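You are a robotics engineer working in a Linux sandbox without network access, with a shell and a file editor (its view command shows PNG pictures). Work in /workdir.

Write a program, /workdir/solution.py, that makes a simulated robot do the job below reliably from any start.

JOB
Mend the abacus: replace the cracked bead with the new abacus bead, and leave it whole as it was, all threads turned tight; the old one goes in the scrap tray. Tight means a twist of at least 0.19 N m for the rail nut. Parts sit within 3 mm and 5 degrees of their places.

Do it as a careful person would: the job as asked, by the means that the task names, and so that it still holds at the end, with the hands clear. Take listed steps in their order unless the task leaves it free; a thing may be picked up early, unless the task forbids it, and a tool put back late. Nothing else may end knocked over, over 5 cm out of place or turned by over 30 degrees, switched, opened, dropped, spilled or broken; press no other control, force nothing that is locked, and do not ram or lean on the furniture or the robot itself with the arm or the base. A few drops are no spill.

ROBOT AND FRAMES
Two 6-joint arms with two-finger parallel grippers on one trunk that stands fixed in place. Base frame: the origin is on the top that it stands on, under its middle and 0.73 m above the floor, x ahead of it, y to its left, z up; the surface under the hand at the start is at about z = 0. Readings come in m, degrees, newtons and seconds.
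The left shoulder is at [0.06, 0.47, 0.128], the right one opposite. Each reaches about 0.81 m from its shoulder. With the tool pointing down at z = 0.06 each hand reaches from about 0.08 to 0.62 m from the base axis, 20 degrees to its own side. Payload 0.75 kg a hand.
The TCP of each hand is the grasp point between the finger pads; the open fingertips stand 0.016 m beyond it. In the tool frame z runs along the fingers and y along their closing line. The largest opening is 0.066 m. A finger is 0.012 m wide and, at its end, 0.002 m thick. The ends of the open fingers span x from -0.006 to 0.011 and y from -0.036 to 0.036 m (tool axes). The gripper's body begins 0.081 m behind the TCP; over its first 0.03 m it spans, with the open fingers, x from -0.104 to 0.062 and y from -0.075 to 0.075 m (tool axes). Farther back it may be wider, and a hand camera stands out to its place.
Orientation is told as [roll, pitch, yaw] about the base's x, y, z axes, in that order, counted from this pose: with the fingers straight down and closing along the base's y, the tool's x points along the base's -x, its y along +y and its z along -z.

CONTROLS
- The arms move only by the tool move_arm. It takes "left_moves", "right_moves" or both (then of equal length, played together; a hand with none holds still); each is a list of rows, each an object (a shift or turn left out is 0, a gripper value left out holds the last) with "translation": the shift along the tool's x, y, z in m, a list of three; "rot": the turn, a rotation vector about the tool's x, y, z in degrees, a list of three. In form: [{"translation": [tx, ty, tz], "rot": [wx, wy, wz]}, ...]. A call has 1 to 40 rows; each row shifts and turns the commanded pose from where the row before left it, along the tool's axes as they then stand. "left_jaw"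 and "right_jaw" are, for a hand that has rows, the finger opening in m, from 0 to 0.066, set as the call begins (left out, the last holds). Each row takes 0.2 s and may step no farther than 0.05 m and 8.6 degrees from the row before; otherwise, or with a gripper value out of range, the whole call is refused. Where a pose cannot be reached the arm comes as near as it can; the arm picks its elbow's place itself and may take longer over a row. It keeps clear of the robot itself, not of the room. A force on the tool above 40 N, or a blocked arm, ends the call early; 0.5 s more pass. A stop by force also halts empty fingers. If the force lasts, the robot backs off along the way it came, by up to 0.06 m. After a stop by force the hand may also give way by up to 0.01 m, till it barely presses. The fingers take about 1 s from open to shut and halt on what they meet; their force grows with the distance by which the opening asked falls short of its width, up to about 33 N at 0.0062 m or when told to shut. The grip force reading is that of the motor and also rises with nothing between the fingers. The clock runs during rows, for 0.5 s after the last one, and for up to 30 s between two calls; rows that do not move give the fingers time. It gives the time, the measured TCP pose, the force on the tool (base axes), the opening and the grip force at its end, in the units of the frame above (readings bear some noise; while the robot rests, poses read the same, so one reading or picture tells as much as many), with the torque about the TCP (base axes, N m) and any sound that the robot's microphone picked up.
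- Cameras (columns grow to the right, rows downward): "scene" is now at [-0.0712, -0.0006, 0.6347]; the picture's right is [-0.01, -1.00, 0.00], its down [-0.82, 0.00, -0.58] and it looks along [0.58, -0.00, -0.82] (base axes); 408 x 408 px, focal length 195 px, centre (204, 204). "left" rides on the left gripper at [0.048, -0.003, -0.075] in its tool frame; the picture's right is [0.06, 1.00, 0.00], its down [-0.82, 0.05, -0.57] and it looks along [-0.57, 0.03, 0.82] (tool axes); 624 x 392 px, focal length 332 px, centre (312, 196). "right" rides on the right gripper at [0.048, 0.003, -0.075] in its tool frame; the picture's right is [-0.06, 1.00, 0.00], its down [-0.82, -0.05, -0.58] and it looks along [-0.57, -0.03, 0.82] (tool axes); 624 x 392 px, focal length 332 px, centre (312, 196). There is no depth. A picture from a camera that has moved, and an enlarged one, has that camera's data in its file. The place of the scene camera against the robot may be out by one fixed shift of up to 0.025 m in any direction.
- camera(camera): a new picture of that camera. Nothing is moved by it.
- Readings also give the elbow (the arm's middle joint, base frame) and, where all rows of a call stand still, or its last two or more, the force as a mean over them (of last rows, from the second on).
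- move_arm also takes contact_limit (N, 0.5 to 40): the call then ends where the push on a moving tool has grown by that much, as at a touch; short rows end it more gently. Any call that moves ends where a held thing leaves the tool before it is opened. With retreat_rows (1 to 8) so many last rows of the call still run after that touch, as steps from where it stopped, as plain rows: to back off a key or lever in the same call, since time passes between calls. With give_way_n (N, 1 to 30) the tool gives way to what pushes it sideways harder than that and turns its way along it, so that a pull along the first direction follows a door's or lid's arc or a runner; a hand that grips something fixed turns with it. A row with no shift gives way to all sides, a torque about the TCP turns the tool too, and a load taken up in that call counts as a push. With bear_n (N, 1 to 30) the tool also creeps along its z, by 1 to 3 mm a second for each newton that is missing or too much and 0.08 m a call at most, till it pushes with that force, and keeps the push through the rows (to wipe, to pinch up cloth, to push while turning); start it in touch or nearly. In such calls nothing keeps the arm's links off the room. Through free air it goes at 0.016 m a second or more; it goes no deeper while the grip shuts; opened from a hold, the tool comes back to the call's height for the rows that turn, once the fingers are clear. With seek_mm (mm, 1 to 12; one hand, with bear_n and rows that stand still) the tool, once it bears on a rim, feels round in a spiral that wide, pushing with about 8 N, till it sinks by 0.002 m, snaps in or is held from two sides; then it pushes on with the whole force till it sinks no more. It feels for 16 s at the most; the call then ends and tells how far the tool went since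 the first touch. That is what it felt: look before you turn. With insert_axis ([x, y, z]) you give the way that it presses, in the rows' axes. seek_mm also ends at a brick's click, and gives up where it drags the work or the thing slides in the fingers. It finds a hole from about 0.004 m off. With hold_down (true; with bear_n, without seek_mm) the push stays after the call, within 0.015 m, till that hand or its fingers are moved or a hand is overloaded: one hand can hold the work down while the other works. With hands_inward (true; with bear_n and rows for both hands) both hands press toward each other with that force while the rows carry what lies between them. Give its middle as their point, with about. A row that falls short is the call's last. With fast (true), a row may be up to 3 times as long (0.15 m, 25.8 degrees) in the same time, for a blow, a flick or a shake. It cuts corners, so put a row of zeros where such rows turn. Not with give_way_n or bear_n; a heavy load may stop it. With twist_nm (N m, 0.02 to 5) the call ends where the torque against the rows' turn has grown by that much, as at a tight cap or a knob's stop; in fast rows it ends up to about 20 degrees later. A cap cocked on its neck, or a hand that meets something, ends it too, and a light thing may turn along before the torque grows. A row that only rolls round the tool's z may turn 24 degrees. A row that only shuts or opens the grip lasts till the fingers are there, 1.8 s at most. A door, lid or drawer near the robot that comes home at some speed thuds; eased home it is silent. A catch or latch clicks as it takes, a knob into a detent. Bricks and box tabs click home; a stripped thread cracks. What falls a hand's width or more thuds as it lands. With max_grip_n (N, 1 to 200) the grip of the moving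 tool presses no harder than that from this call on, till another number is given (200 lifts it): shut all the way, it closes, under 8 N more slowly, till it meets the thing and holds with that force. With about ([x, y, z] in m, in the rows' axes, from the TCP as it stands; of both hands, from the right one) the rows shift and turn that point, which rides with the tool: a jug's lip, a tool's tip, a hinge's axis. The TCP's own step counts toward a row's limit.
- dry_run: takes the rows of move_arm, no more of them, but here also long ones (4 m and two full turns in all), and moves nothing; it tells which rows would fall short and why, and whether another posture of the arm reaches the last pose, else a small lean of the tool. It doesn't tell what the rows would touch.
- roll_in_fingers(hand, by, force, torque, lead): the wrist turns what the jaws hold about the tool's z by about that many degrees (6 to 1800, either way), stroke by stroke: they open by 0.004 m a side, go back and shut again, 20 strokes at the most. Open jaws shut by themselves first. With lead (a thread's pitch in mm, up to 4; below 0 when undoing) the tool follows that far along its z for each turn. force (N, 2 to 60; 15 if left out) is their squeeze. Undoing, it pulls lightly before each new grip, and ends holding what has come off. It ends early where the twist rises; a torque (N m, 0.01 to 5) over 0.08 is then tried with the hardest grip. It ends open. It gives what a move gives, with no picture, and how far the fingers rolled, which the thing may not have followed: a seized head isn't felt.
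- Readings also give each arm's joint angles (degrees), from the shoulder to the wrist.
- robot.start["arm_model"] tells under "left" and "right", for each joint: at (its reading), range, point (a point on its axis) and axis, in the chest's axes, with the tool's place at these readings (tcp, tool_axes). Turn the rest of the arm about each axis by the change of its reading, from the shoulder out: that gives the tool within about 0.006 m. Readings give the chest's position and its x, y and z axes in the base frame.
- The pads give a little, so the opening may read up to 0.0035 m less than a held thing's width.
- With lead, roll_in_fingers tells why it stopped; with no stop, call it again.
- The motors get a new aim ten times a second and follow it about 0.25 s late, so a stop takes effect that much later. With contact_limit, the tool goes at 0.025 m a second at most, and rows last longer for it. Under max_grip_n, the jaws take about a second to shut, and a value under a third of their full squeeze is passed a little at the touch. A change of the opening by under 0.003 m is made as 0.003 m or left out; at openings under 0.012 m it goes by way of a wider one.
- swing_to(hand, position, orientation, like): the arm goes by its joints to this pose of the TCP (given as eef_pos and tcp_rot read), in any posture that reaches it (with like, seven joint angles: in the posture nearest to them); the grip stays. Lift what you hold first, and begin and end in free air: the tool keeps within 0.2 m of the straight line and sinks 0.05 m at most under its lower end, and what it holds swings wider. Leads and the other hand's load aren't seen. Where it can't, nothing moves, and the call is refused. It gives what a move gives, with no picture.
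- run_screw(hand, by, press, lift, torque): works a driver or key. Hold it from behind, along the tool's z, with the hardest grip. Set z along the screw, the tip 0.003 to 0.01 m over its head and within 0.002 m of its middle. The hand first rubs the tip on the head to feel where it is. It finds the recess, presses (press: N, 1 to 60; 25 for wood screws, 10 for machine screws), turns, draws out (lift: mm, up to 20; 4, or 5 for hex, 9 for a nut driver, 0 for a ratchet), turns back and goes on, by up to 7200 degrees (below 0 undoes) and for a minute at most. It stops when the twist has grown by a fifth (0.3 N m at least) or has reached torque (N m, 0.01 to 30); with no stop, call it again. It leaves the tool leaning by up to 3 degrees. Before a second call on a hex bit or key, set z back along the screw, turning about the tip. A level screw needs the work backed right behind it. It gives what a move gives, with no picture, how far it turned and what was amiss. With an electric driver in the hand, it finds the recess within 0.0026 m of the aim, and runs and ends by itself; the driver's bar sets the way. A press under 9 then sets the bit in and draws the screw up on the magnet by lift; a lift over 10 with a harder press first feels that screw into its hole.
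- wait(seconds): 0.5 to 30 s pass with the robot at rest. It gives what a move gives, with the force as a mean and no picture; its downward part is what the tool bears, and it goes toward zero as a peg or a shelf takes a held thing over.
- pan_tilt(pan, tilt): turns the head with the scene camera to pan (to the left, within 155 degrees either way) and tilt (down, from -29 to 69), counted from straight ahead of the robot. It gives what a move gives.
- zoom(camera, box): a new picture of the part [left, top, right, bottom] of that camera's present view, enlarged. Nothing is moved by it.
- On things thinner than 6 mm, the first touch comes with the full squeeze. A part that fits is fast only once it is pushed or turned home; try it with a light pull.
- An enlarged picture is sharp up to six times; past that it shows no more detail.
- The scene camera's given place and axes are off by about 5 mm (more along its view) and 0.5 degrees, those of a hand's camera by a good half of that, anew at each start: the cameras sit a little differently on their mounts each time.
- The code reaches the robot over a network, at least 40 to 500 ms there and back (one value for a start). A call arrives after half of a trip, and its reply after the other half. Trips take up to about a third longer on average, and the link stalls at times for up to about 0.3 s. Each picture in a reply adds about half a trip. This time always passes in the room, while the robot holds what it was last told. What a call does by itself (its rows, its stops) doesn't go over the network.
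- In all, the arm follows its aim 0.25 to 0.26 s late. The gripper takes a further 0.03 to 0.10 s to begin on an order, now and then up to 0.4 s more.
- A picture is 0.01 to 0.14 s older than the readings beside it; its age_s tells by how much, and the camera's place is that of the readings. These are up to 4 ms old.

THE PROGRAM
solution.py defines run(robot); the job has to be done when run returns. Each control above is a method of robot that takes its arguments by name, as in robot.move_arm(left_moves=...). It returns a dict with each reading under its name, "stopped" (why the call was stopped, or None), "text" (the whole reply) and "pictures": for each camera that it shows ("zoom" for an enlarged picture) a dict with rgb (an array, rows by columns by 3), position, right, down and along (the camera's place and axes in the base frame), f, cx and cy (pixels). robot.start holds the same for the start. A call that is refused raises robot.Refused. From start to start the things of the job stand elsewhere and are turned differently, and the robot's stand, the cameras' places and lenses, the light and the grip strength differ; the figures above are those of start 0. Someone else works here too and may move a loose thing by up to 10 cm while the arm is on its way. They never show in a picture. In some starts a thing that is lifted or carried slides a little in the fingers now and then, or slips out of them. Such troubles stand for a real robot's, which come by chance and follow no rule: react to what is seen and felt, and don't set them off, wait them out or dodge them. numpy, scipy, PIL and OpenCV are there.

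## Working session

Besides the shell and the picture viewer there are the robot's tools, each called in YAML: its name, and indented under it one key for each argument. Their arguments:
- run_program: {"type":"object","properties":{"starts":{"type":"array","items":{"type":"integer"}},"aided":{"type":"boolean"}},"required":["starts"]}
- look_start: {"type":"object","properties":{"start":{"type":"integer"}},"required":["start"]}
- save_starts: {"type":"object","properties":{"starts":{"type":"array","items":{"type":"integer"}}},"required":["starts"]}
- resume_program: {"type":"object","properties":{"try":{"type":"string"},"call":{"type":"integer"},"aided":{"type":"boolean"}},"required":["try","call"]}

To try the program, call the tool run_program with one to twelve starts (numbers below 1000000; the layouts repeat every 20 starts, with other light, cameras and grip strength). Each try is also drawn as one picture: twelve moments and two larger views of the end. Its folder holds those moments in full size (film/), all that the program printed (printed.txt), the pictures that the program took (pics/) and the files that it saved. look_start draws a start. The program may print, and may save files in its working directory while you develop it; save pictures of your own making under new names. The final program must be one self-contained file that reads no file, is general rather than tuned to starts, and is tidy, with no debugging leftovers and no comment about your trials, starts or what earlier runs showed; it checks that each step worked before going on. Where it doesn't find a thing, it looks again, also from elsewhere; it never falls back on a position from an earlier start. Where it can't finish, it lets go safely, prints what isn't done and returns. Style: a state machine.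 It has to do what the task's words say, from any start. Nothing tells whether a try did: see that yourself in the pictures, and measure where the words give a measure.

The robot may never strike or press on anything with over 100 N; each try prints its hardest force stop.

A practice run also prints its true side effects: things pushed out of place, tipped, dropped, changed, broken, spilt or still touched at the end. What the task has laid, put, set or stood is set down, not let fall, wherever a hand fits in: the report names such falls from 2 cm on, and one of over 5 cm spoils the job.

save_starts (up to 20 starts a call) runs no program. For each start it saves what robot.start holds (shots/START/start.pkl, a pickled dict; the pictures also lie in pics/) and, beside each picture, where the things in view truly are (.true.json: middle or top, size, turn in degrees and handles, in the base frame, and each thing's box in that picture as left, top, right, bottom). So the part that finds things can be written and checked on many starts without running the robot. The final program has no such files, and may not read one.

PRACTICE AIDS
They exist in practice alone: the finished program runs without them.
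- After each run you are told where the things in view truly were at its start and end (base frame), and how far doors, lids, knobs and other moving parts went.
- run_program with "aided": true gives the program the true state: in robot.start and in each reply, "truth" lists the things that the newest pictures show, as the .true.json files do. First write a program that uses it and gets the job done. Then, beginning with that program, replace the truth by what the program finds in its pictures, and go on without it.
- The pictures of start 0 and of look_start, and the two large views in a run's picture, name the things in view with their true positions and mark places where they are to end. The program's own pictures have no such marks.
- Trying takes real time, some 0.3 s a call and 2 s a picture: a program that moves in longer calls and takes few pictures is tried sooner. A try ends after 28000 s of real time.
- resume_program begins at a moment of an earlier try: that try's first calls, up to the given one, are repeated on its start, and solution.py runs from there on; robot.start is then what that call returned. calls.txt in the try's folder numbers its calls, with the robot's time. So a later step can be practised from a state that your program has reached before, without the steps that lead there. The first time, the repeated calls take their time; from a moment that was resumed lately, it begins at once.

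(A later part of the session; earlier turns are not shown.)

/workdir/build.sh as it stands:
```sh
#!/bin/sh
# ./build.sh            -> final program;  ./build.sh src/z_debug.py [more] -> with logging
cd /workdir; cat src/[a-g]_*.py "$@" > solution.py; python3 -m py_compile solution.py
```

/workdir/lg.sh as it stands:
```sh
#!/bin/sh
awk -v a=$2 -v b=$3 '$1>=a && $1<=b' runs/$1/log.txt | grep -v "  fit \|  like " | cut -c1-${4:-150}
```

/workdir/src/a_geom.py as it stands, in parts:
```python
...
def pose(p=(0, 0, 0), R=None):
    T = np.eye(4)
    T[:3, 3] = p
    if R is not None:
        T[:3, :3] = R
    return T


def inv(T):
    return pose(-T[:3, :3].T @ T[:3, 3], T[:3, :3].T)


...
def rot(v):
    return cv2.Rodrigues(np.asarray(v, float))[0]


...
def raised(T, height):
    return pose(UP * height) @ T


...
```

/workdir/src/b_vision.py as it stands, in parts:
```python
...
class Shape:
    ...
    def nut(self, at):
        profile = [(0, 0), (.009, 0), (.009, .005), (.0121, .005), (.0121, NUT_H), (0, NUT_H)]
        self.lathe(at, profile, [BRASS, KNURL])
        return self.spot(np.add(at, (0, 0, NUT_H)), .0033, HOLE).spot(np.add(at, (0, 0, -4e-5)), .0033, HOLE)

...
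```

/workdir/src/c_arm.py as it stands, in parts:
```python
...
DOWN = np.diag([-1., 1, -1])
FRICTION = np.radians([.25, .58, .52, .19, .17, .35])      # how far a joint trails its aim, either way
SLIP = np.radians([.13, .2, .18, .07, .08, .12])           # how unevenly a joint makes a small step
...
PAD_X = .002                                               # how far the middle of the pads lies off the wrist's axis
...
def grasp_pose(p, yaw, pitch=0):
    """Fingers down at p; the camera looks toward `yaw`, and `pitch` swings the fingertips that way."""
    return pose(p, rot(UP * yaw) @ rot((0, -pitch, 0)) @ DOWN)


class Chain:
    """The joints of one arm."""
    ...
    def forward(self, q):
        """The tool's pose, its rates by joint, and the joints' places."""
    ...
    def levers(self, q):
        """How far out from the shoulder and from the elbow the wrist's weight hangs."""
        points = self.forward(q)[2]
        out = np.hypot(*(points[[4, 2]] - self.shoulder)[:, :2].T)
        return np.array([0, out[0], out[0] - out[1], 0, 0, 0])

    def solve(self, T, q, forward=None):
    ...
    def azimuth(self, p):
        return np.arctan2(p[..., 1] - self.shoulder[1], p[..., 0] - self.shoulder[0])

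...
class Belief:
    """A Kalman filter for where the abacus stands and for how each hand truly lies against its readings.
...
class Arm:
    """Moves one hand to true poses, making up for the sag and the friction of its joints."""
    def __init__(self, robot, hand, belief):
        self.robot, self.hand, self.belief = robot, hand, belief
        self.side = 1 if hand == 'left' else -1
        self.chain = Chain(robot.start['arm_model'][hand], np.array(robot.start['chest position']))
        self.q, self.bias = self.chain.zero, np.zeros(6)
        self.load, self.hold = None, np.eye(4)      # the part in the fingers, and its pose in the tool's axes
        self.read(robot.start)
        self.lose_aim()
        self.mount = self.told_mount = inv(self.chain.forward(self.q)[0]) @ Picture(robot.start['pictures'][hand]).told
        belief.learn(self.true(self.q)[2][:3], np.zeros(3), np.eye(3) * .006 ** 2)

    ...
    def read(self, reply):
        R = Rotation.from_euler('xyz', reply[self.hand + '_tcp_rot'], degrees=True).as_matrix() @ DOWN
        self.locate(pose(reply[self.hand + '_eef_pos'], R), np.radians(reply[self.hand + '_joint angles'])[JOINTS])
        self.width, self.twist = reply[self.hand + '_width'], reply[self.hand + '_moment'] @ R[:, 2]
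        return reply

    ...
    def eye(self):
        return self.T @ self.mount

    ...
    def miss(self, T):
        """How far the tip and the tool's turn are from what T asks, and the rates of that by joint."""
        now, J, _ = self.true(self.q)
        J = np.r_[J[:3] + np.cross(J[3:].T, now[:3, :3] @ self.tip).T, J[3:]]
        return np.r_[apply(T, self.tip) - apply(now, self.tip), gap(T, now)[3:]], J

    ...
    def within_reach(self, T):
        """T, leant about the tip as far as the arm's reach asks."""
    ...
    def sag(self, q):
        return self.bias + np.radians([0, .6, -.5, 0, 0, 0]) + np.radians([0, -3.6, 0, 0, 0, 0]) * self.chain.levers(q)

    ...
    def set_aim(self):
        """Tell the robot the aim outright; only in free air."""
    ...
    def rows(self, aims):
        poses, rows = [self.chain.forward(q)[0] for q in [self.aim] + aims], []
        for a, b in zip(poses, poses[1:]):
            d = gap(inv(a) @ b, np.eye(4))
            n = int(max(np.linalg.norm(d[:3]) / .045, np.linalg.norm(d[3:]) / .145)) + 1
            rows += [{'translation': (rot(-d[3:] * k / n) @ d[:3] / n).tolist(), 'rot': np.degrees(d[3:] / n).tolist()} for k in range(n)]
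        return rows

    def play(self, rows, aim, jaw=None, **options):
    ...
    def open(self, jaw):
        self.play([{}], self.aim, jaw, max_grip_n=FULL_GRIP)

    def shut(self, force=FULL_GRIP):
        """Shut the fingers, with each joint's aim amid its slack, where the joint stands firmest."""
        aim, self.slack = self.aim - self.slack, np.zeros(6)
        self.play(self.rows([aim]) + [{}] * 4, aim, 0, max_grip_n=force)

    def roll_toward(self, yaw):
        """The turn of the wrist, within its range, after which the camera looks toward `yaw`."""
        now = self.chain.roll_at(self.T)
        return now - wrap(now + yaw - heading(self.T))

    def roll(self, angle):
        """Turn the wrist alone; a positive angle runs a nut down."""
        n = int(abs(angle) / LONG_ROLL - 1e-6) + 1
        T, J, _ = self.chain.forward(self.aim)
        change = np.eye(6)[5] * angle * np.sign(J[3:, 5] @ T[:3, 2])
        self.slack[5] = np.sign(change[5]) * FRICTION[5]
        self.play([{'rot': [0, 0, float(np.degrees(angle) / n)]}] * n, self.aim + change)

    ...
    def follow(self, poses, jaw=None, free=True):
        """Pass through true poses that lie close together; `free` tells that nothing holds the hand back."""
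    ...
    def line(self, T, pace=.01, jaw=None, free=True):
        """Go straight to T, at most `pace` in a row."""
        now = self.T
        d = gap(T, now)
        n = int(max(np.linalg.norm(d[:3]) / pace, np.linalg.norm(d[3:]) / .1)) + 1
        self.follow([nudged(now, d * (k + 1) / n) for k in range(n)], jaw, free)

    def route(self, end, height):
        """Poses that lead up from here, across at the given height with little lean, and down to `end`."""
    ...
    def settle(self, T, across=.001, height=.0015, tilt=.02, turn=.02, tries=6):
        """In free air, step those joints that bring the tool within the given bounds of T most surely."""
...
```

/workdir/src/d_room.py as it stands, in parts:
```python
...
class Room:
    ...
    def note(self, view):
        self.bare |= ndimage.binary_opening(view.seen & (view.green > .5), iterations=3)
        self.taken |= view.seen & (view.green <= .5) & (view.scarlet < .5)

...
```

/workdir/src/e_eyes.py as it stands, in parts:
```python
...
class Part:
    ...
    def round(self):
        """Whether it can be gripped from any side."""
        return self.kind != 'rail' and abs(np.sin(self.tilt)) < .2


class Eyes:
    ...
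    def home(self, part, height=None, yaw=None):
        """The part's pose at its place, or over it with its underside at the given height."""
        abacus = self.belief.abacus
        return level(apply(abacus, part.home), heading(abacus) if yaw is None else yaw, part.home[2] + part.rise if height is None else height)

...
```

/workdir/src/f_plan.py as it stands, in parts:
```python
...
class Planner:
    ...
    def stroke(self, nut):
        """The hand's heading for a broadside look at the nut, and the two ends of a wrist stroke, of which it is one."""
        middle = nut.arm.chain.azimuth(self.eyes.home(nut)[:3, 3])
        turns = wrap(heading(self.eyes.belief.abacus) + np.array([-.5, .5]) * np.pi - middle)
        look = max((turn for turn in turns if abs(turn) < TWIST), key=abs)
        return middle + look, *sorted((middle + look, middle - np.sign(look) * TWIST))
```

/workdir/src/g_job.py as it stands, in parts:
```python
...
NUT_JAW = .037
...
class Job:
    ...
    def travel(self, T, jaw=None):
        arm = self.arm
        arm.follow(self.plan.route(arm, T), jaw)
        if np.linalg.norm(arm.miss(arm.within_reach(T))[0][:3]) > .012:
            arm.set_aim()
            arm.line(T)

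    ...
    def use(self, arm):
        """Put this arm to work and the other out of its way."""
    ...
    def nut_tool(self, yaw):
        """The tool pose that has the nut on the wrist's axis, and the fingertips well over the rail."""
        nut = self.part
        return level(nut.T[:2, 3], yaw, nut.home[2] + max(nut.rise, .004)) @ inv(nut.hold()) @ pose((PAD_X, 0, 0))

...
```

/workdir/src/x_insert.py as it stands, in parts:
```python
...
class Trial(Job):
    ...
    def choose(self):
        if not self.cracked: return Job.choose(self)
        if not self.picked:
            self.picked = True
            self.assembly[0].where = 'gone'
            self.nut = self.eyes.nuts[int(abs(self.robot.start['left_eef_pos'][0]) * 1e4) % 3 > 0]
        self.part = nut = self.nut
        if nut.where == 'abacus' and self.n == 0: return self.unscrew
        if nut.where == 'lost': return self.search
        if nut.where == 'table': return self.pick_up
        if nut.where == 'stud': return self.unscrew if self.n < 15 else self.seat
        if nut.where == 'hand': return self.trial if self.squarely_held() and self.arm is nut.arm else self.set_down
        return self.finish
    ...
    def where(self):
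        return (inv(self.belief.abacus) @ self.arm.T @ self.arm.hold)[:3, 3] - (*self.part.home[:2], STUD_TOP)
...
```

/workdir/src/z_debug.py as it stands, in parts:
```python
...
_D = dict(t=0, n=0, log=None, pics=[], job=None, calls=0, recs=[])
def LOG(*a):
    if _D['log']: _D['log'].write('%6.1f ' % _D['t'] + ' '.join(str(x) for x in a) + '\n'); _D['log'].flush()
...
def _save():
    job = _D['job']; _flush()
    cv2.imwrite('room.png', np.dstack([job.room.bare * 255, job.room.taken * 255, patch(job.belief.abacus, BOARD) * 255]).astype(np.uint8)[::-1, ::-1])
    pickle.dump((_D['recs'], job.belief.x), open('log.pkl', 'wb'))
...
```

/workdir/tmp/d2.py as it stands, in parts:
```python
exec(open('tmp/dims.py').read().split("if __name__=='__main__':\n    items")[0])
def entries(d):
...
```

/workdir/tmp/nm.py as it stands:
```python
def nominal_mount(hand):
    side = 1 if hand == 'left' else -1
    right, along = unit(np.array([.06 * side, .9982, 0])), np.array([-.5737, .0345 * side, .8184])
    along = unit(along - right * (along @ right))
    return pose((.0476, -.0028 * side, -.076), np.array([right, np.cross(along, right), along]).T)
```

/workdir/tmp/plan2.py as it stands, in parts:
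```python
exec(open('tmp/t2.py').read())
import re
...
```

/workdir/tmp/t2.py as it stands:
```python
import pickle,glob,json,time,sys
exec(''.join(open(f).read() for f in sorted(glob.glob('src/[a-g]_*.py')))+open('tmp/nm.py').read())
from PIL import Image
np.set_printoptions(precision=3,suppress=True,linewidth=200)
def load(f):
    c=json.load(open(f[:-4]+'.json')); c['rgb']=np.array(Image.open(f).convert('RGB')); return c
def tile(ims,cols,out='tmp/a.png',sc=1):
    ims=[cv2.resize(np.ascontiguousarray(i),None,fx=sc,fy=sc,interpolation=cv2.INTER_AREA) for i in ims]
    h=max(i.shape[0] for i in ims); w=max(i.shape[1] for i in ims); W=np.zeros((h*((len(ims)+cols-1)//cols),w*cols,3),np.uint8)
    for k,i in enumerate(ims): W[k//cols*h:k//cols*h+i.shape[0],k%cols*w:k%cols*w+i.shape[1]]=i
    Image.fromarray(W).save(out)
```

```bash
cd /workdir && ./lg.sh 019_start50 240 340 130 | grep -v sight
```

```text
 240.9     shut (200,) w 0.0226 z 183.5
 244.0     roll -275 z 183.6 J6 153 tw 0.06
 248.2     roll 275 z 185.6 J6 -120 tw -0.04
 248.2     stud True [ 0.57 -0.61  3.63]
 249.7     settle True 1.5s [ 0.33 -0.92 -1.59] -> [-0.88 -0.27 -0.55] [ 0.39  0.33 -0.73]
 251.4     shut (200,) w 0.0229 z 185.8
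 254.7     roll -274 z 186.6 J6 153 tw 0.08
 258.9     roll 274 z 191.6 J6 -120 tw -0.05
 258.9     stud True [ 0.68 -0.44  4.46]
 261.6     settle False 2.7s [ 0.09 -0.94 -7.06] -> [-0.01 -0.9  -8.01] [ 0.86  0.34 -0.49]
 263.3     shut (200,) w 0.0229 z 193.0
 266.5     roll -275 z 194.2 J6 153 tw 0.01
 270.8     roll 275 z 193.4 J6 -120 tw -0.07
 270.8     stud True [ 0.61 -0.8   4.9 ]
 272.6     settle False 1.8s [ 0.05  0.3  -8.34] -> [-0.32 -1.23  4.32] [ 0.29  0.07 -0.63]
 274.3     shut (200,) w 0.0226 z 187.5
 277.4     roll -274 z 186.0 J6 153 tw 0.07
 281.6     roll 275 z 185.8 J6 -120 tw -0.01
 281.6     stud True [ 0.72 -0.41  5.21]
 281.6     settle True 0.0s [ 0.57 -0.59 -0.57] -> [ 0.57 -0.59 -0.57] [ 0.53  0.46 -0.85]
 283.9     shut (200,) w 0.0229 z 185.8
 286.0     roll -122 z 187.1 J6 1 tw 0.03
 286.0 LIFT_NUT far rail nut left
 286.0 RECOVER far rail nut left
 291.1     line [330.   7. 219.] miss [-0.18  1.89 -7.78] [ 0.69  0.17 -0.12]
 292.1     set_aim [0.   0.   0.   0.   0.02 0.  ]
 292.1 UNSCREW far rail nut left
 296.5    travel left [330.   4. 208.] yaw -180 lean 4 top 226 miss [ 1.82 -1.98  3.96]
 296.5     stud True [0.6  0.33 5.  ]
 298.4     settle True 1.9s [ 6.16 -6.19  3.96] -> [-1.57  0.52 -1.64] [0.85 0.37 0.34]
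 299.7     line [333.   1. 186.] miss [-0.64 -0.83 -4.31] [ 0.35  0.39 -0.26]
 299.7     stud True [ 0.22 -0.1   4.76]
 303.4     settle False 3.7s [-0.37 -0.54 -4.54] -> [-0.96  1.02 -4.71] [ 0.53  0.17 -0.22]
 305.1     shut (200,) w 0.0245 z 190.0
 308.2     roll -275 z 190.6 J6 153 tw 0.04
 312.4     roll 275 z 187.1 J6 -120 tw -0.04
 312.4     stud True [ 0.21 -0.26  5.  ]
 314.2     settle False 1.8s [-4.27  4.06 -1.44] -> [-0.62 -0.97  6.59] [-1.96 -2.03 -0.45]
 315.9     shut (200,) w 0.0211 z 178.1
 319.1     roll -275 z 186.1 J6 153 tw 0.02
 323.2     roll 275 z 188.0 J6 -120 tw -0.05
 323.2     stud True [-0.33 -0.44  4.93]
 327.0     settle False 3.8s [-0.93  1.24 -2.71] -> [-1.23  0.29 -1.24] [-0.69 -1.46 -0.16]
 328.7     shut (200,) w 0.0229 z 186.9
 331.1    STOP stopped in row 6 (left hand): the held thing left the tool; the commanded pose is now the measured one w 0.0
 331.1 RECOVER far rail nut left
 336.5     line [360.  21. 220.] miss [  3.37  -2.6  -13.48] [1.39 0.69 0.06]
 337.5     set_aim [ 0.    0.    0.    0.   -0.06  0.  ]
 337.5 UNSCREW far rail nut left
```

```bash
cd /workdir && ls runs/019_start50 | grep -v "^v[0-9]" ; awk '{print}' runs/019_start50/calls.txt | sed -n 150,200p | cut -c1-220
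```

```text
calls.txt
film
film.png
log.pkl
log.txt
pics
printed.txt
room.png
solution.py
150 261.6 s move_arm
151 263.3 s move_arm
152 266.5 s move_arm
153 267.6 s move_arm
154 270.8 s move_arm
155 271.0 s camera
156 272.6 s move_arm
157 274.3 s move_arm
158 277.4 s move_arm
159 278.5 s move_arm
160 281.6 s move_arm
161 281.8 s camera
162 283.9 s move_arm
163 286.0 s move_arm
164 287.2 s wait
165 288.4 s wait
166 289.6 s move_arm
167 291.1 s move_arm
168 292.1 s swing_to
169 296.5 s move_arm
170 296.7 s camera
171 298.4 s move_arm
172 299.7 s move_arm
173 299.9 s camera
174 301.6 s move_arm
175 302.6 s move_arm
176 303.4 s move_arm
177 305.1 s move_arm
178 308.2 s move_arm
179 309.3 s move_arm
180 312.4 s move_arm
181 312.5 s camera
182 314.2 s move_arm
183 315.9 s move_arm
184 319.1 s move_arm
185 320.1 s move_arm
186 323.2 s move_arm
187 323.4 s camera
188 325.2 s move_arm
189 326.1 s move_arm
190 327.0 s move_arm
191 328.7 s move_arm
192 331.1 s move_arm
193 332.3 s wait
194 333.5 s wait
195 335.0 s move_arm
196 336.5 s move_arm
197 337.5 s swing_to
198 342.1 s move_arm
199 342.3 s camera
200 344.1 s move_arm
```

```bash
cd /workdir && ./lg.sh 019_start50 920 990 130 | grep -v sight | awk '/roll 2[34] /{printf "%s/%s ", $5, $9; next} {print}'; ./lg.sh 019_start51 748 780 150 | grep -v sight;  ./lg.sh 019_start41 275 310 150 | grep -v sight
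```

```text
 920.6     shut (9,) w 0.0236 z 187.9
 923.6     roll 275 z 186.7 J6 -121 tw -0.06
 924.7     stud True [-0.44 -0.55  0.7 ]
 924.7 TIGHTEN far rail nut left
 928.8     roll -275 z 185.2 J6 152 tw 0.00
 928.8     settle True 0.0s [ 0.25  0.04 -0.72] -> [ 0.25  0.04 -0.72] [-0.16  0.91  1.35]
 930.5     shut (200,) w 0.0229 z 185.1
185.1/-0.08 185.6/-0.05 185.0/-0.07 185.0/-0.09 185.0/-0.07 185.0/-0.07 185.1/-0.07 185.1/-0.07 185.0/-0.07 184.9/-0.05 184.8/-0.08  941.5     roll 11 z 184.8 J6 -121 tw -0.08
 941.5     wring 0.09 w 0.0226 [-1.13  1.09 -0.23]
 942.5     stud True [-0.43 -0.46 -0.14]
 946.5     roll -275 z 183.4 J6 153 tw 0.01
 946.5     settle True 0.0s [ 0.62 -0.02  1.09] -> [ 0.62 -0.02  1.09] [-0.32  0.91  0.66]
 948.2     shut (200,) w 0.0229 z 185.2
185.0/-0.09 184.9/-0.07 184.8/-0.06 184.8/-0.07 184.8/-0.08 184.8/-0.06 185.1/-0.09 185.1/-0.01 185.0/-0.08 184.9/-0.05 184.8/-0.09  959.6     roll 11 z 184.8 J6 -120 tw -0.15
 959.6     wring 0.15 w 0.0226 [-0.65 -0.6  -0.37]
 960.7     stud True [-0.46 -0.38 -0.86]
 964.8     roll -275 z 189.5 J6 153 tw 0.06
 966.7     settle False 1.9s [ 2.09  0.43 -4.96] -> [ 0.31 -0.91 -5.72] [-0.49  1.4   0.35]
 968.4     shut (200,) w 0.0226 z 190.9
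191.1/-0.29  970.1     roll 12 z 190.9 J6 118 tw -0.14
 971.0     roll 12 z 189.6 J6 106 tw -0.01
 971.0     wring 0.29 w 0.0062 [-9.13 -7.72 -1.36]
 975.0     roll 227 z 185.2 J6 -120 tw -0.05
 975.0     stud True [-0.6 -0.5 -1. ]
 979.1     roll -275 z 185.3 J6 153 tw -0.01
 980.0     settle False 0.9s [ 2.7  -0.17 -0.84] -> [ 0.59  1.7  -0.  ] [-0.37  1.79  0.12]
 981.6     shut (200,) w 0.0242 z 184.6
184.9/-0.31  982.5     wring 0.31 w 0.0223 [-4.04 -3.36  0.29]
 984.5     line [326.   0. 185.] miss [ 0.41 -1.1   2.67] [-0.35 -0.19  0.1 ]
 987.4     roll 251 z 186.8 J6 -120 tw -0.05
 987.4     stud True [-0.57 -0.44 -0.91]
 987.4 CHECK  left
 748.9     line [280.   4. 185.] miss [-1.75 -0.63 -2.13] [-0.08  0.49 -0.41]
 748.9     gauge True [2.88 0.   0.32] [ 0.03  6.59 -0.01]
 748.9     on_frame (array([ 96.14,  -0.17, 168.73]), array([168.73, 168.73])) belief [ 96.3    1.11 168.55]
 750.5 SCREW_ON far rail nut left
 750.5     stud True [ 0.24 -0.91  5.32]
 754.0     roll -270 z 182.5 J6 151 tw 0.02
 755.7     settle False 1.7s [1.71 1.14 3.25] -> [-1.02  1.56 -1.82] [-1.6  -1.52  0.99]
 757.3     shut (9,) w 0.0233 z 180.8
 758.2     line [283.   3. 179.] miss [-0.49 -0.18  1.21] [ 0.2  -0.01  0.21]
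 761.2     roll 269 z 177.3 J6 -117 tw -0.06
 762.2     stud True [ 0.28 -0.96  4.6 ]
 763.5     line [281.   4. 182.] miss [-0.75 -1.45  5.6 ] [-0.53 -0.31  0.09]
 764.3     line [282.   5. 182.] miss [ 0.34 -0.58  4.96] [-0.51 -0.29  0.21]
 765.2     line [281.   6. 182.] miss [ 0.14 -0.57  5.26] [-0.51 -0.29  0.21]
 768.2     roll -271 z 174.2 J6 151 tw 0.32
 769.6    STOP stopped in row 2 (left hand): the arm was blocked (hand on something outside); the commanded pose is now the measured one w 0.0364
 769.6 RECOVER far rail nut left
 774.5     line [319.  28. 207.] miss [ 0.82  0.05 -4.15] [0.49 0.18 0.45]
 775.3     set_aim [0. 0. 0. 0. 0. 0.]
 775.3 SCREW_ON far rail nut left
 279.3     settle True 5.0s [ 0.14 -0.99 -0.98] -> [ 0.85 -0.2  -1.2 ] [-0.92 -0.09 -0.76]
 281.1     shut (200,) w 0.0228 z 186.2
 284.4     roll -276 z 186.0 J6 154 tw 0.05
 286.6     line [349.   4. 187.] miss [-0.44 -0.61  9.68] [-0.6  -0.32  0.03]
 287.6     line [349.   5. 183.] miss [-0.12  0.36  4.89] [-0.3  -0.03 -0.07]
 288.6     line [350.   4. 183.] miss [-0.41 -0.41  5.4 ] [-0.34 -0.11 -0.01]
 291.8     roll 277 z 181.1 J6 -122 tw -0.01
 291.8     stud True [ 0.9  -0.21  5.33]
 295.8     settle True 4.0s [-0.37 -0.32  4.59] -> [ 0.31  0.01 -0.35] [-0.63  0.62 -0.62]
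 297.6     shut (200,) w 0.0228 z 184.4
 299.7     roll -122 z 185.3 J6 -0 tw 0.00
 299.7 LIFT_NUT far rail nut left
 302.8     line [349.   3. 196.] miss [-0.33 -0.66  9.79] [-0.87 -0.69 -0.12]
 302.8     gauge True [-0.81 -0.11 -1.84] [ 0.31  0.89 -0.04]
 302.8     on_frame (array([ 97.17,  -0.05, 170.66]), array([170.66, 170.66])) belief [ 97.85  -1.25 170.69]
 304.5     line [349.   3. 185.] miss [-0.11 -0.98  0.1 ] [-0.1  -0.06 -0.11]
 304.5     slide True 0.0s [1.49 1.39 4.44] -> [1.49 1.39 4.44] [-0.28 -0.24 -0.14]
 307.4     line [349.   3. 210.] miss [1.34 1.67 8.19] [-0.63 -0.73  0.27]
 307.4 UNSCREW far rail nut left
```

```bash
cd /workdir && cat > src/x_jit.py <<'EOF'


class Trial(Job):
    def choose(self):
        if not self.cracked: return self.inspect
        self.part = nut = self.eyes.nuts[1]
        arm = self.use(nut.arm); look, low, high = self.plan.stroke(nut); nut.note(self.eyes.home(nut))
        self.travel(raised(self.nut_tool((low + high) / 2), .05), NUT_JAW); arm.set_aim()
        aim0 = arm.aim.copy(); out = _D['out'] = []
        def rec(tag): out.append((tag, _D['t'], arm.aim.copy(), arm.q.copy(), arm.chain.forward(arm.q)[0], arm.chain.forward(arm.aim)[0]))
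        def go(tag, *aims): arm.play(arm.rows(list(aims)), aims[-1]); rec(tag)
        def swing(tag, aim):
            T = arm.chain.forward(aim)[0]
            angles = Rotation.from_matrix(T[:3, :3] @ DOWN).as_euler('xyz', degrees=True)
            arm.read(self.robot.swing_to(hand=arm.hand, position=T[:3, 3].tolist(), orientation=angles.tolist(), like=np.insert(np.degrees(aim), 2, 0).tolist()))
            arm.aim = aim; rec(tag)
        e = np.eye(6); up = -np.radians(2.5) * (e[1] + e[2]) * np.sign(-arm.chain.forward(aim0)[1][2, 1])
        for k in range(4): arm.play([{}], arm.aim); rec('A')
        for k in range(16): arm.roll(.3 * (-1) ** k); rec('B')
        for k in range(16): go('C', aim0 + up, aim0 + up, aim0)
        swing('S', aim0)
        for k in range(8): go('d', aim0 + up); go('D', aim0)
        for k in range(8): swing('e', aim0 + up); swing('E', aim0)
        for k in range(10): swing('F', aim0 + up * (k + 1) / 10)
        for k in range(10): swing('F', aim0 + up * (9 - k) / 10)
        for k in range(10): go('G', aim0 + up * (k + 1) / 10)
        for k in range(10): go('G', aim0 + up * (9 - k) / 10)
        pickle.dump(out, open('jit.pkl', 'wb'))
        return self.report


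def run(robot):
    _D['log'] = open('log.txt', 'w'); _D['job'] = job = Trial(robot); _D['cap'] = 480
    try: job.run()
    except Exception: LOG(traceback.format_exc()); print(traceback.format_exc()[-500:])
    finally: _save()
EOF
./build.sh src/z_debug.py src/x_jit.py
```

```text
(no output)
```

run_program:
  starts: [50,41]
  aided: true

```text
start 50: the program ran to its end; ended at 137 s after 129 calls; force stops 0; side effects: none; picture: runs/020_start50/film.png
truly, at the start (base frame, m): abacus bead middle [0.338, 0.168, 0.033], turned -90.0 degrees; abacus bead middle [0.338, 0.134, 0.033], turned -90.0 degrees; abacus bead middle [0.338, 0.1, 0.033], turned -90.0 degrees; abacus bead middle [0.338, 0.066, 0.033], turned -90.0 degrees; abacus bead middle [0.338, 0.032, 0.033], turned -90.0 degrees; abacus beam middle [0.338, 0.1, 0.059], turned -90.0 degrees; abacus bead middle [0.338, 0.168, 0.074], turned -90.0 degrees; abacus bead middle [0.338, 0.168, 0.091], turned -90.0 degrees; abacus bead middle [0.338, 0.168, 0.108], turned -90.0 degrees; abacus bead middle [0.338, 0.168, 0.125], turned -90.0 degrees; abacus bead middle [0.338, 0.134, 0.074], turned -90.0 degrees; abacus bead middle [0.338, 0.134, 0.091], turned -90.0 degrees; abacus bead middle [0.338, 0.134, 0.108], turned -90.0 degrees; abacus bead middle [0.338, 0.134, 0.125], turned -90.0 degrees; abacus bead middle [0.338, 0.1, 0.074], turned -90.0 degrees; abacus bead middle [0.451, -0.003, 0.009], turned -61.0 degrees
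truly, at the end (base frame, m): abacus bead middle [0.338, 0.168, 0.033], turned -90.0 degrees; abacus bead middle [0.338, 0.134, 0.033], turned -90.0 degrees; abacus bead middle [0.338, 0.1, 0.033], turned -90.0 degrees; abacus bead middle [0.338, 0.066, 0.033], turned -90.0 degrees; abacus bead middle [0.338, 0.032, 0.033], turned -90.0 degrees; abacus beam middle [0.338, 0.1, 0.059], turned -90.0 degrees; abacus bead middle [0.338, 0.168, 0.074], turned -90.0 degrees; abacus bead middle [0.338, 0.168, 0.091], turned -90.0 degrees; abacus bead middle [0.338, 0.168, 0.108], turned -90.0 degrees; abacus bead middle [0.338, 0.168, 0.125], turned -90.0 degrees; abacus bead middle [0.338, 0.134, 0.074], turned -90.0 degrees; abacus bead middle [0.338, 0.134, 0.091], turned -90.0 degrees; abacus bead middle [0.338, 0.134, 0.108], turned -90.0 degrees; abacus bead middle [0.338, 0.134, 0.125], turned -90.0 degrees; abacus bead middle [0.338, 0.1, 0.074], turned -90.0 degrees; abacus bead middle [0.451, -0.003, 0.009], turned -61.0 degrees
The abacus is mended, its nuts are tight, and the cracked bead is in the scrap tray.

start 41: the program ran to its end; ended at 152 s after 129 calls; force stops 0; side effects: none; picture: runs/020_start41/film.png
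truly, at the start (base frame, m): abacus bead middle [0.338, 0.168, 0.033], turned -90.0 degrees; abacus bead middle [0.338, 0.134, 0.033], turned -90.0 degrees; abacus bead middle [0.338, 0.1, 0.033], turned -90.0 degrees; abacus bead middle [0.338, 0.066, 0.033], turned -90.0 degrees; abacus bead middle [0.338, 0.032, 0.033], turned -90.0 degrees; abacus beam middle [0.338, 0.1, 0.059], turned -90.0 degrees; abacus bead middle [0.338, 0.168, 0.074], turned -90.0 degrees; abacus bead middle [0.338, 0.168, 0.091], turned -90.0 degrees; abacus bead middle [0.338, 0.168, 0.108], turned -90.0 degrees; abacus bead middle [0.338, 0.168, 0.125], turned -90.0 degrees; abacus bead middle [0.338, 0.134, 0.074], turned -90.0 degrees; abacus bead middle [0.338, 0.134, 0.091], turned -90.0 degrees; abacus bead middle [0.338, 0.134, 0.108], turned -90.0 degrees; abacus bead middle [0.338, 0.134, 0.125], turned -90.0 degrees; abacus bead middle [0.338, 0.1, 0.074], turned -90.0 degrees; abacus bead middle [0.197, 0.057, 0.009], turned 133.0 degrees
truly, at the end (base frame, m): abacus bead middle [0.338, 0.168, 0.033], turned -90.0 degrees; abacus bead middle [0.338, 0.134, 0.033], turned -90.0 degrees; abacus bead middle [0.338, 0.1, 0.033], turned -90.0 degrees; abacus bead middle [0.338, 0.066, 0.033], turned -90.0 degrees; abacus bead middle [0.338, 0.032, 0.033], turned -90.0 degrees; abacus beam middle [0.338, 0.1, 0.059], turned -90.0 degrees; abacus bead middle [0.338, 0.168, 0.074], turned -90.0 degrees; abacus bead middle [0.338, 0.168, 0.091], turned -90.0 degrees; abacus bead middle [0.338, 0.168, 0.108], turned -90.0 degrees; abacus bead middle [0.338, 0.168, 0.125], turned -90.0 degrees; abacus bead middle [0.338, 0.134, 0.074], turned -90.0 degrees; abacus bead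 middle [0.338, 0.134, 0.091], turned -90.0 degrees; abacus bead middle [0.338, 0.134, 0.108], turned -90.0 degrees; abacus bead middle [0.338, 0.134, 0.125], turned -90.0 degrees; abacus bead middle [0.338, 0.1, 0.074], turned -90.0 degrees; abacus bead middle [0.197, 0.057, 0.009], turned 133.0 degrees
The abacus is mended, its nuts are tight, and the cracked bead is in the scrap tray.
```

```bash
cd /workdir && cat > tmp/jit.py <<'EOF'
import pickle, numpy as np
np.set_printoptions(precision=2, suppress=True, linewidth=200)
for s in (50, 41):
    out = pickle.load(open(f'runs/020_start{s}/jit.pkl', 'rb'))
    for tag in 'ABCSDEFG':
        r = [o for o in out if o[0] == tag]
        lag = np.degrees([o[2] - o[3] for o in r]); dz = [(o[4] - o[5])[2, 3] * 1000 for o in r]
        print(s, tag, 'dt %.1f' % ((r[-1][1] - r[0][1]) / max(1, len(r) - 1)))
        for j in (0, 1, 2, 4): print('   J%d' % j, lag[:, j])
        print('   dz', np.round(dz, 1))
EOF
python3 tmp/jit.py
```

```text
50 A dt 0.9
   J0 [0.03 0.03 0.03 0.02]
   J1 [-1.13 -1.13 -1.13 -1.11]
   J2 [-0.62 -0.62 -0.62 -0.65]
   J4 [0.15 0.15 0.15 0.17]
   dz [-14.2 -14.2 -14.2 -14.2]
50 B dt 0.9
   J0 [ 0.02  0.06  0.04 -0.02 -0.04  0.02  0.02  0.02  0.02 -0.   -0.    0.01  0.01  0.02 -0.    0.01]
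   J1 [-1.2  -1.15 -1.05 -1.11 -0.99 -1.05 -1.1  -0.99 -1.2  -1.04 -1.03 -1.15 -1.1  -1.09 -1.   -0.96]
   J2 [-0.48 -0.56 -0.48 -0.46 -0.94 -0.86 -0.84 -1.13 -0.55 -0.2  -0.45 -0.83 -0.82 -0.85 -1.03 -1.08]
   J4 [ 0.03 -0.22 -0.44  0.02  0.36  0.14 -0.22  0.38  0.09 -0.62  0.12  0.12 -0.14  0.27  0.07  0.2 ]
   dz [-14.2 -14.3 -13.  -13.2 -14.5 -14.8 -15.4 -15.6 -14.5 -11.5 -12.3 -15.6 -15.2 -15.  -15.3 -15.1]
50 C dt 1.3
   J0 [-0.    0.01  0.01  0.    0.01 -0.02 -0.04 -0.01 -0.04 -0.03 -0.01 -0.04 -0.06 -0.08 -0.06 -0.06]
   J1 [-0.27  0.34  0.64 -0.54 -0.1  -0.25 -0.25 -0.07 -0.35  0.19 -0.18 -0.3  -0.98 -0.05 -0.51 -0.79]
   J2 [-0.63 -1.51 -2.22 -0.02 -1.21 -0.31 -0.39 -1.22 -1.03 -1.41 -1.15 -0.96  0.4  -1.06 -0.09 -0.31]
   J4 [ 0.41  0.69  1.22 -0.11  0.57 -0.02  0.08  0.65  0.7   0.64 -0.05  0.61  0.    0.6  -0.15 -0.16]
   dz [-5.8 -4.9 -5.7 -5.4 -7.5 -4.2 -4.5 -7.2 -8.7 -5.8 -8.3 -7.9 -7.1 -6.1 -5.5 -9.4]
50 S dt 0.0
   J0 [-0.03]
   J1 [-0.82]
   J2 [-0.3]
   J4 [-0.23]
   dz [-9.7]
50 D dt 1.9
   J0 [0.05 0.05 0.05 0.08 0.25 0.3  0.25 0.17]
   J1 [-0.38  0.19  0.06 -0.43 -0.1   1.45  0.95  0.59]
   J2 [-0.76 -1.62 -1.5  -1.02 -0.57 -3.7  -2.35 -1.92]
   J4 [0.49 0.47 0.57 0.39 0.15 1.47 0.94 0.78]
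   dz [-7.6 -7.1 -7.6 -9.6 -4.1 -6.3 -3.7 -4.8]
50 E dt 1.9
   J0 [0.21 0.16 0.17 0.16 0.13 0.12 0.1  0.15]
   J1 [-0.34 -0.49 -0.23 -0.53 -0.62 -0.31 -0.62 -0.61]
   J2 [-0.17 -0.   -0.39  0.12  0.16 -0.39  0.19  0.28]
   J4 [ 0.14 -0.12  0.28 -0.05 -0.09  0.14 -0.09 -0.32]
   dz [-4.1 -4.8 -4.2 -4.4 -5.1 -5.1 -4.9 -4.5]
50 F dt 0.9
   J0 [0.11 0.11 0.1  0.13 0.1  0.1  0.11 0.1  0.08 0.09 0.08 0.06 0.08 0.08 0.07 0.08 0.08 0.06 0.1  0.09]
   J1 [-0.75 -1.14 -1.52 -1.69 -1.79 -2.04 -1.82 -1.8  -1.77 -1.86 -1.46 -1.23 -0.99 -0.71 -0.61 -0.65 -0.34 -0.18 -0.56 -0.66]
   J2 [-0.6  -0.42 -0.41 -0.35  0.   -0.56 -0.68 -0.71 -1.04 -0.33 -0.69 -0.52 -0.28 -0.16 -0.17 -0.4  -1.17 -1.38 -0.72 -0.12]
   J4 [-0.22 -0.31 -0.34  0.09 -0.78 -0.17  0.22  0.13  0.12 -0.15  0.19  0.22  0.05 -0.19 -0.02  0.13  0.57  0.8  -0.09 -0.08]
   dz [-10.7 -13.5 -17.1 -18.  -17.7 -22.7 -21.1 -21.1 -22.7 -19.7 -17.7 -14.5 -11.   -7.8  -6.8  -8.3  -9.5  -9.   -9.5  -7.1]
50 G dt 0.9
   J0 [0.08 0.07 0.06 0.04 0.07 0.05 0.04 0.04 0.03 0.06 0.06 0.08 0.04 0.07 0.04 0.02 0.05 0.04 0.05 0.04]
   J1 [-1.02 -1.12 -1.41 -1.59 -1.87 -2.23 -2.   -1.63 -1.93 -1.97 -1.67 -1.43 -1.18 -0.89 -0.64 -0.5  -0.17 -0.5  -0.28 -0.28]
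   J2 [-0.11 -0.67 -0.95 -0.34 -0.58 -0.35 -0.55 -1.43 -0.99 -0.41 -0.35 -0.63 -0.48 -0.3  -1.08 -1.16 -2.1  -0.89 -0.59 -0.52]
   J4 [-0.55  0.11  0.27 -0.24 -0.42 -0.25 -0.03  0.4  -0.24 -0.05 -0.35 -0.12  0.05 -0.35  0.37  0.51  0.79 -0.13 -0.02  0.02]
   dz [-10.8 -14.4 -18.6 -17.3 -21.4 -23.5 -22.2 -23.4 -24.3 -21.1 -18.2 -17.4 -14.  -10.4 -11.9 -11.  -13.   -9.9  -6.1  -5.6]
41 A dt 1.0
   J0 [0.01 0.01 0.01 0.01]
   J1 [-1.15 -1.17 -1.17 -1.05]
   J2 [-0.64 -0.59 -0.59 -0.79]
   J4 [0.06 0.03 0.03 0.21]
   dz [-14.2 -14.1 -14.1 -14. ]
41 B dt 1.0
   J0 [0.02 0.03 0.01 0.02 0.03 0.03 0.03 0.05 0.03 0.02 0.03 0.04 0.05 0.03 0.01 0.04]
   J1 [-1.11 -0.79 -1.04 -1.06 -1.13 -0.86 -1.02 -1.1  -1.01 -1.14 -1.1  -0.92 -1.01 -1.12 -0.99 -0.92]
   J2 [-0.54 -1.3  -0.35 -0.29 -0.15 -0.97 -0.75 -0.61 -0.92 -0.29 -0.55 -0.9  -0.73 -0.48 -0.84 -0.97]
   J4 [-0.32  0.56 -0.37 -0.38 -0.39  0.3  -0.07 -0.1   0.08 -0.54 -0.33  0.19 -0.12 -0.31  0.27  0.19]
   dz [-13.5 -14.2 -11.8 -11.7 -11.6 -13.2 -13.7 -13.7 -14.4 -12.5 -13.4 -13.4 -13.5 -13.3 -13.7 -13.8]
41 C dt 1.4
   J0 [ 0.05 -0.06 -0.14 -0.11 -0.13 -0.12 -0.1  -0.03  0.08  0.07  0.05  0.04  0.05  0.04  0.18  0.2 ]
   J1 [-0.38  0.8  -0.56  0.54  0.01  0.13 -0.27  1.21  0.25  0.55 -0.02 -0.71 -0.65 -1.   -0.17  0.89]
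   J2 [-0.06 -2.43  0.23 -2.52 -1.16 -1.62 -1.27 -3.55 -1.95 -2.32 -1.56 -0.11 -0.03  1.17 -0.6  -2.59]
   J4 [-0.14  0.98 -0.11  1.29  0.24  0.86  0.51  1.88  0.61  1.07  0.59 -0.18 -0.51 -0.79  0.22  1.18]
   dz [-4.  -5.3 -4.1 -8.  -6.1 -7.1 -9.2 -7.2 -8.  -7.  -8.4 -7.3 -6.5 -3.4 -4.8 -5.3]
41 S dt 0.0
   J0 [0.17]
   J1 [-0.55]
   J2 [-0.92]
   J4 [-0.03]
   dz [-10.2]
41 D dt 2.0
   J0 [-0.29 -0.29 -0.3  -0.28 -0.25 -0.28 -0.29 -0.29]
   J1 [-0.68 -0.03  0.34 -0.77  0.62 -0.27  0.1   0.2 ]
   J2 [-0.1  -1.19 -1.49  0.48 -2.89 -0.38 -1.5  -1.34]
   J4 [ 0.05  0.65  0.65 -0.31  1.48  0.18  0.61  0.6 ]
   dz [-6.8 -6.4 -4.6 -4.8 -9.2 -4.5 -6.9 -5.1]
41 E dt 2.1
   J0 [-0.22 -0.21 -0.2  -0.2  -0.17 -0.15 -0.13 -0.15]
   J1 [-0.56 -0.43 -0.   -0.1  -0.13 -0.52 -0.16 -0.13]
   J2 [ 0.14 -0.   -0.87 -0.72 -0.63  0.04 -0.53 -0.8 ]
   J4 [-0.15 -0.04  0.47  0.32  0.29 -0.12  0.34  0.33]
   dz [-4.6 -4.1 -4.5 -4.7 -4.5 -4.7 -4.2 -5.4]
41 F dt 1.0
   J0 [-0.17 -0.15 -0.13 -0.09 -0.09 -0.11 -0.09 -0.07 -0.06 -0.02 -0.04 -0.07 -0.08 -0.08 -0.05 -0.09 -0.08 -0.11 -0.1  -0.09]
   J1 [-0.87 -1.14 -1.23 -1.56 -1.82 -2.17 -2.28 -1.94 -2.47 -1.54 -1.38 -1.29 -0.79 -0.56 -0.57 -0.16 -0.8  -0.6  -0.35 -0.63]
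   J2 [-0.4  -0.11 -0.72 -0.59 -0.56 -0.32 -0.36 -0.74  0.4  -0.96 -0.57 -0.28 -1.   -0.9  -0.56 -0.77 -0.45 -0.53 -0.87 -0.26]
   J4 [-0.36 -0.67 -0.   -0.01 -0.31 -0.6  -0.59 -0.   -0.99  0.38  0.11 -0.36  0.35  0.32 -0.01  0.27 -0.47 -0.12  0.06 -0.21]
   dz [-10.5 -11.6 -15.4 -17.8 -20.2 -22.4 -23.6 -22.1 -21.5 -19.4 -15.9 -13.8 -12.6  -9.9  -8.4  -5.6 -10.2  -8.6  -8.   -7.4]
41 G dt 1.0
   J0 [-0.08 -0.12 -0.08 -0.09 -0.05 -0.05  0.   -0.01 -0.   -0.02 -0.03 -0.02 -0.03 -0.03 -0.07 -0.08 -0.09 -0.08 -0.08 -0.11]
   J1 [-0.91 -1.36 -1.7  -1.86 -2.23 -2.34 -1.74 -2.23 -2.47 -2.35 -1.58 -1.32 -0.93 -0.61 -0.33 -0.02 -0.31 -0.75 -0.3  -0.31]
   J2 [-0.68 -0.32 -0.13 -0.33 -0.23 -0.24 -0.73  0.    0.18 -0.01 -0.47 -0.94 -0.69 -1.09 -1.29 -1.41 -0.81 -0.3  -0.94 -0.88]
   J4 [ 0.21 -0.33 -0.47 -0.21 -0.53 -0.54  0.02 -0.63 -0.75 -0.71  0.09  0.16  0.13  0.3   0.52  0.49  0.13 -0.44  0.25 -0.09]
   dz [-12.1 -14.6 -16.9 -19.3 -22.4 -23.5 -20.3 -21.2 -22.5 -22.5 -17.2 -17.3 -12.4 -11.5  -9.8  -7.6  -7.2  -8.9  -7.8  -7.8]
```

```bash
cd /workdir && cat > tmp/sim.py <<'EOF'
exec(open('tmp/t2.py').read())
class Sim:
    class Refused(Exception): pass
    def __init__(s, seed, jit=.001):
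        s.start = pickle.load(open('shots/0/start.pkl','rb')); s.rng = np.random.default_rng(seed); s.jit = jit
        s.c = Chain(s.start['arm_model']['left'], np.array(s.start['chest position'])); s.q = s.c.zero.copy(); s.cmd = s.c.forward(s.q)[0]; s.a = s.q.copy()
        s.off = np.radians(s.rng.normal(0, [.03, .2, .2, .05, .05, .05])); s.calls = 0
    def drive(s, a):
        lv = s.c.levers(s.q)
        F = FRICTION * np.array([1, .6 + 1.55 * lv[1], .9, 1, 1, 1]) + SLIP * s.rng.normal(0, .7, 6)
        F = np.maximum(F, .2 * FRICTION)
        e = a - (np.radians([0, .6, -.5, 0, 0, 0]) + np.radians([0, -3.6, 0, 0, 0, 0]) * lv + s.off) - s.q
        hold = np.abs(e) < np.maximum(F, FRICTION * np.array([1, .6 + 1.55 * lv[1], .9, 1, 1, 1]))
        s.q = np.where(hold, s.q, s.q + e - np.sign(e) * F)
    def reply(s):
        T = s.c.forward(s.q)[0]; s.calls += 1
        return {'left_tcp_rot': Rotation.from_matrix(T[:3,:3] @ DOWN).as_euler('xyz', degrees=True), 'left_eef_pos': T[:3,3], 'left_joint angles': np.insert(np.degrees(s.q), 2, 0), 'left_width': .03, 'left_moment': np.zeros(3), 'stopped': None}
    def move_arm(s, left_moves, **k):
        j = s.rng.normal(0, s.jit, 3) * np.array([1, 1, 1])
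        size = sum(np.linalg.norm(r.get('translation', 0)) for r in left_moves)
        j *= .6 if size < .01 else 1
        for r in left_moves:
            s.cmd = s.cmd @ pose(r.get('translation', (0,0,0)), rot(np.radians(r.get('rot', (0,0,0)))))
            s.a = s.c.solve(s.cmd, s.a); s.drive(s.c.solve(pose(j) @ s.cmd, s.a))
        return s.reply()
    def swing_to(s, hand, position, orientation, like):
        s.cmd = pose(position, Rotation.from_euler('xyz', orientation, degrees=True).as_matrix() @ DOWN); s.a = s.c.solve(s.cmd, s.a); s.drive(s.a); return s.reply()
def trial(where, n=14, **kw):
    errs, ns, lines = [], [], []
    for seed in range(n):
        r = Sim(seed); b = Belief(); arm = Arm(r, 'left', b); arm.set_aim()
        T = lambda yaw: grasp_pose(where, yaw) @ pose((PAD_X, 0, 0))
        mid = arm.chain.azimuth(np.array(where))
        arm.follow(arm.route(raised(T(mid + 2.3), .022), .215)); arm.line(T(mid + 2.3), .008)
        for k in range(8):
            c = r.calls; arm.settle(T(mid + 2.3), .001, .0015, .03, .2, tries=4); ns.append(r.calls - c)
            errs.append(arm.miss(arm.within_reach(T(mid + 2.3)))[0][:3]); arm.shut(); arm.roll(arm.roll_toward(mid - 2.3)); arm.roll(arm.roll_toward(mid + 2.3))
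            if k % 2:
                up = raised(arm.T, .011); arm.line(up, free=False); lines.append(arm.miss(arm.within_reach(up))[0][2]); arm.line(raised(T(mid + 2.3), .022)); arm.line(T(mid + 2.3), .008)
    e = np.array(errs) * 1000; h = np.hypot(e[:,0], e[:,1]); l = np.array(lines) * 1000
    print('%s xy rms %.2f p95 %.2f | z rms %.2f p95 %.2f max %.1f | steps %.1f | lift mean %.1f sd %.1f max %.1f' % (where, np.sqrt((h**2).mean()), np.percentile(h, 95), e[:,2].std(), np.percentile(abs(e[:,2]), 95), abs(e[:,2]).max(), np.mean(ns), l.mean(), l.std(), abs(l).max()))
def make(drift, jit):
    def rebias(self, way):
        lag = self.aim - self.q - self.sag(self.q)
        self.slack = np.where(way == 0, np.clip(lag, -FRICTION, FRICTION), way * FRICTION)
        scatter = np.linalg.inv(self.chain.forward(self.q)[1])[:, :3] * jit
        D = (drift * FRICTION) ** 2
        noise = scatter @ scatter.T + np.diag(D + SLIP ** 2 + (way == 0) * FRICTION ** 2)
        self.bias = np.clip(self.bias + D * np.linalg.solve(noise, lag - self.slack), -.02, .02)
    return rebias
if __name__ == '__main__':
    old = Arm.rebias
    for name, f in (('old', old), ('kf.8', make(.8, .001)), ('kf.5', make(.5, .001)), ('kf.3', make(.3, .001))):
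        Arm.rebias = f; print(name)
        for w in ((.338, .004, .1845), (.338, .196, .1845)): trial(w)
EOF
time python3 tmp/sim.py
```

```text
old
(0.338, 0.004, 0.1845) xy rms 0.91 p95 2.06 | z rms 2.50 p95 5.57 max 8.4 | steps 1.9 | lift mean 3.7 sd 4.6 max 14.0
(0.338, 0.196, 0.1845) xy rms 0.76 p95 0.95 | z rms 1.16 p95 1.65 max 5.8 | steps 1.4 | lift mean -0.4 sd 2.2 max 6.4
kf.8
(0.338, 0.004, 0.1845) xy rms 0.68 p95 1.11 | z rms 1.39 p95 2.95 max 5.7 | steps 2.0 | lift mean 4.2 sd 3.6 max 13.9
(0.338, 0.196, 0.1845) xy rms 0.57 p95 0.95 | z rms 0.84 p95 1.43 max 2.1 | steps 1.3 | lift mean 0.1 sd 1.6 max 3.7
kf.5
(0.338, 0.004, 0.1845) xy rms 0.75 p95 1.42 | z rms 2.07 p95 5.00 max 8.0 | steps 2.2 | lift mean 3.8 sd 3.0 max 9.1
(0.338, 0.196, 0.1845) xy rms 0.57 p95 0.91 | z rms 0.81 p95 1.35 max 2.1 | steps 1.3 | lift mean 0.4 sd 1.7 max 5.4
kf.3
(0.338, 0.004, 0.1845) xy rms 0.67 p95 0.97 | z rms 1.72 p95 3.08 max 9.2 | steps 1.6 | lift mean 3.4 sd 2.8 max 9.6
(0.338, 0.196, 0.1845) xy rms 0.61 p95 0.96 | z rms 0.93 p95 1.47 max 4.2 | steps 1.1 | lift mean 0.3 sd 1.4 max 3.9
real	1m6.751s
user	1m5.999s
sys	0m0.745s
```

```bash
cd /workdir && sed -i 's/\.6 + 1\.55 \* lv\[1\]/.8 + .6 * lv[1]/g' tmp/sim.py && cat > tmp/sim2.py <<'EOF'
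src = open('tmp/sim.py').read().split("if __name__")[0]; exec(src)
old = Arm.rebias
f = {'old': old, 'kf1.2': make(1.2, .001), 'kf.8': make(.8, .001), 'kf.5': make(.5, .001), 'kf.8j2': make(.8, .002), 'kf1.5j2': make(1.5, .002)}[sys.argv[1]]
Arm.rebias = f
import io, contextlib
buf = io.StringIO()
with contextlib.redirect_stdout(buf):
    for w in ((.338, .004, .1845), (.288, .004, .1845), (.338, .196, .1845)): trial(w, 40)
print(sys.argv[1]); print(buf.getvalue())
EOF
nproc; for v in old kf1.2 kf.8 kf.5 kf.8j2 kf1.5j2; do OMP_NUM_THREADS=1 OPENBLAS_NUM_THREADS=1 python3 tmp/sim2.py $v & done; wait
```

```text
2
kf.5
(0.338, 0.004, 0.1845) xy rms 0.70 p95 1.27 | z rms 1.76 p95 3.79 max 12.4 | steps 1.7 | lift mean 1.2 sd 2.6 max 8.0
(0.288, 0.004, 0.1845) xy rms 0.62 p95 0.97 | z rms 1.14 p95 2.17 max 4.8 | steps 1.4 | lift mean -1.2 sd 1.8 max 5.1
(0.338, 0.196, 0.1845) xy rms 0.55 p95 0.93 | z rms 0.81 p95 1.35 max 2.3 | steps 1.0 | lift mean -0.7 sd 1.6 max 6.1

kf.8j2
(0.338, 0.004, 0.1845) xy rms 0.73 p95 1.39 | z rms 1.93 p95 4.10 max 12.4 | steps 2.0 | lift mean 0.9 sd 2.9 max 8.5
(0.288, 0.004, 0.1845) xy rms 0.63 p95 0.97 | z rms 1.15 p95 2.08 max 4.8 | steps 1.4 | lift mean -1.0 sd 2.1 max 6.6
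(0.338, 0.196, 0.1845) xy rms 0.58 p95 0.94 | z rms 0.89 p95 1.44 max 3.7 | steps 1.1 | lift mean -0.7 sd 1.6 max 5.2

kf1.2
(0.338, 0.004, 0.1845) xy rms 0.72 p95 1.37 | z rms 1.82 p95 3.69 max 9.6 | steps 1.9 | lift mean 1.2 sd 3.4 max 9.4
(0.288, 0.004, 0.1845) xy rms 0.63 p95 1.00 | z rms 1.20 p95 2.31 max 6.1 | steps 1.6 | lift mean -1.2 sd 2.3 max 7.8
(0.338, 0.196, 0.1845) xy rms 0.62 p95 0.95 | z rms 0.93 p95 1.44 max 4.7 | steps 1.2 | lift mean -0.5 sd 1.8 max 5.0

kf.8
(0.338, 0.004, 0.1845) xy rms 0.67 p95 1.04 | z rms 1.71 p95 3.12 max 9.3 | steps 1.9 | lift mean 1.4 sd 3.1 max 9.0
(0.288, 0.004, 0.1845) xy rms 0.59 p95 0.95 | z rms 1.07 p95 1.72 max 4.8 | steps 1.4 | lift mean -1.2 sd 2.2 max 6.9
(0.338, 0.196, 0.1845) xy rms 0.57 p95 0.94 | z rms 0.81 p95 1.41 max 2.7 | steps 1.2 | lift mean -0.6 sd 1.7 max 4.8

old
(0.338, 0.004, 0.1845) xy rms 0.82 p95 1.66 | z rms 2.73 p95 6.51 max 11.9 | steps 1.7 | lift mean 0.6 sd 4.7 max 11.4
(0.288, 0.004, 0.1845) xy rms 0.89 p95 1.67 | z rms 1.90 p95 4.53 max 8.1 | steps 1.6 | lift mean -1.1 sd 3.7 max 11.1
(0.338, 0.196, 0.1845) xy rms 0.64 p95 0.96 | z rms 0.95 p95 1.45 max 5.1 | steps 1.4 | lift mean -0.7 sd 2.2 max 7.2

kf1.5j2
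(0.338, 0.004, 0.1845) xy rms 0.68 p95 1.31 | z rms 1.93 p95 3.85 max 9.7 | steps 2.0 | lift mean 1.4 sd 3.5 max 11.0
(0.288, 0.004, 0.1845) xy rms 0.60 p95 0.98 | z rms 1.28 p95 2.50 max 6.9 | steps 1.6 | lift mean -1.1 sd 2.6 max 7.9
(0.338, 0.196, 0.1845) xy rms 0.58 p95 0.95 | z rms 0.80 p95 1.40 max 2.7 | steps 1.2 | lift mean -0.7 sd 1.7 max 6.2
```

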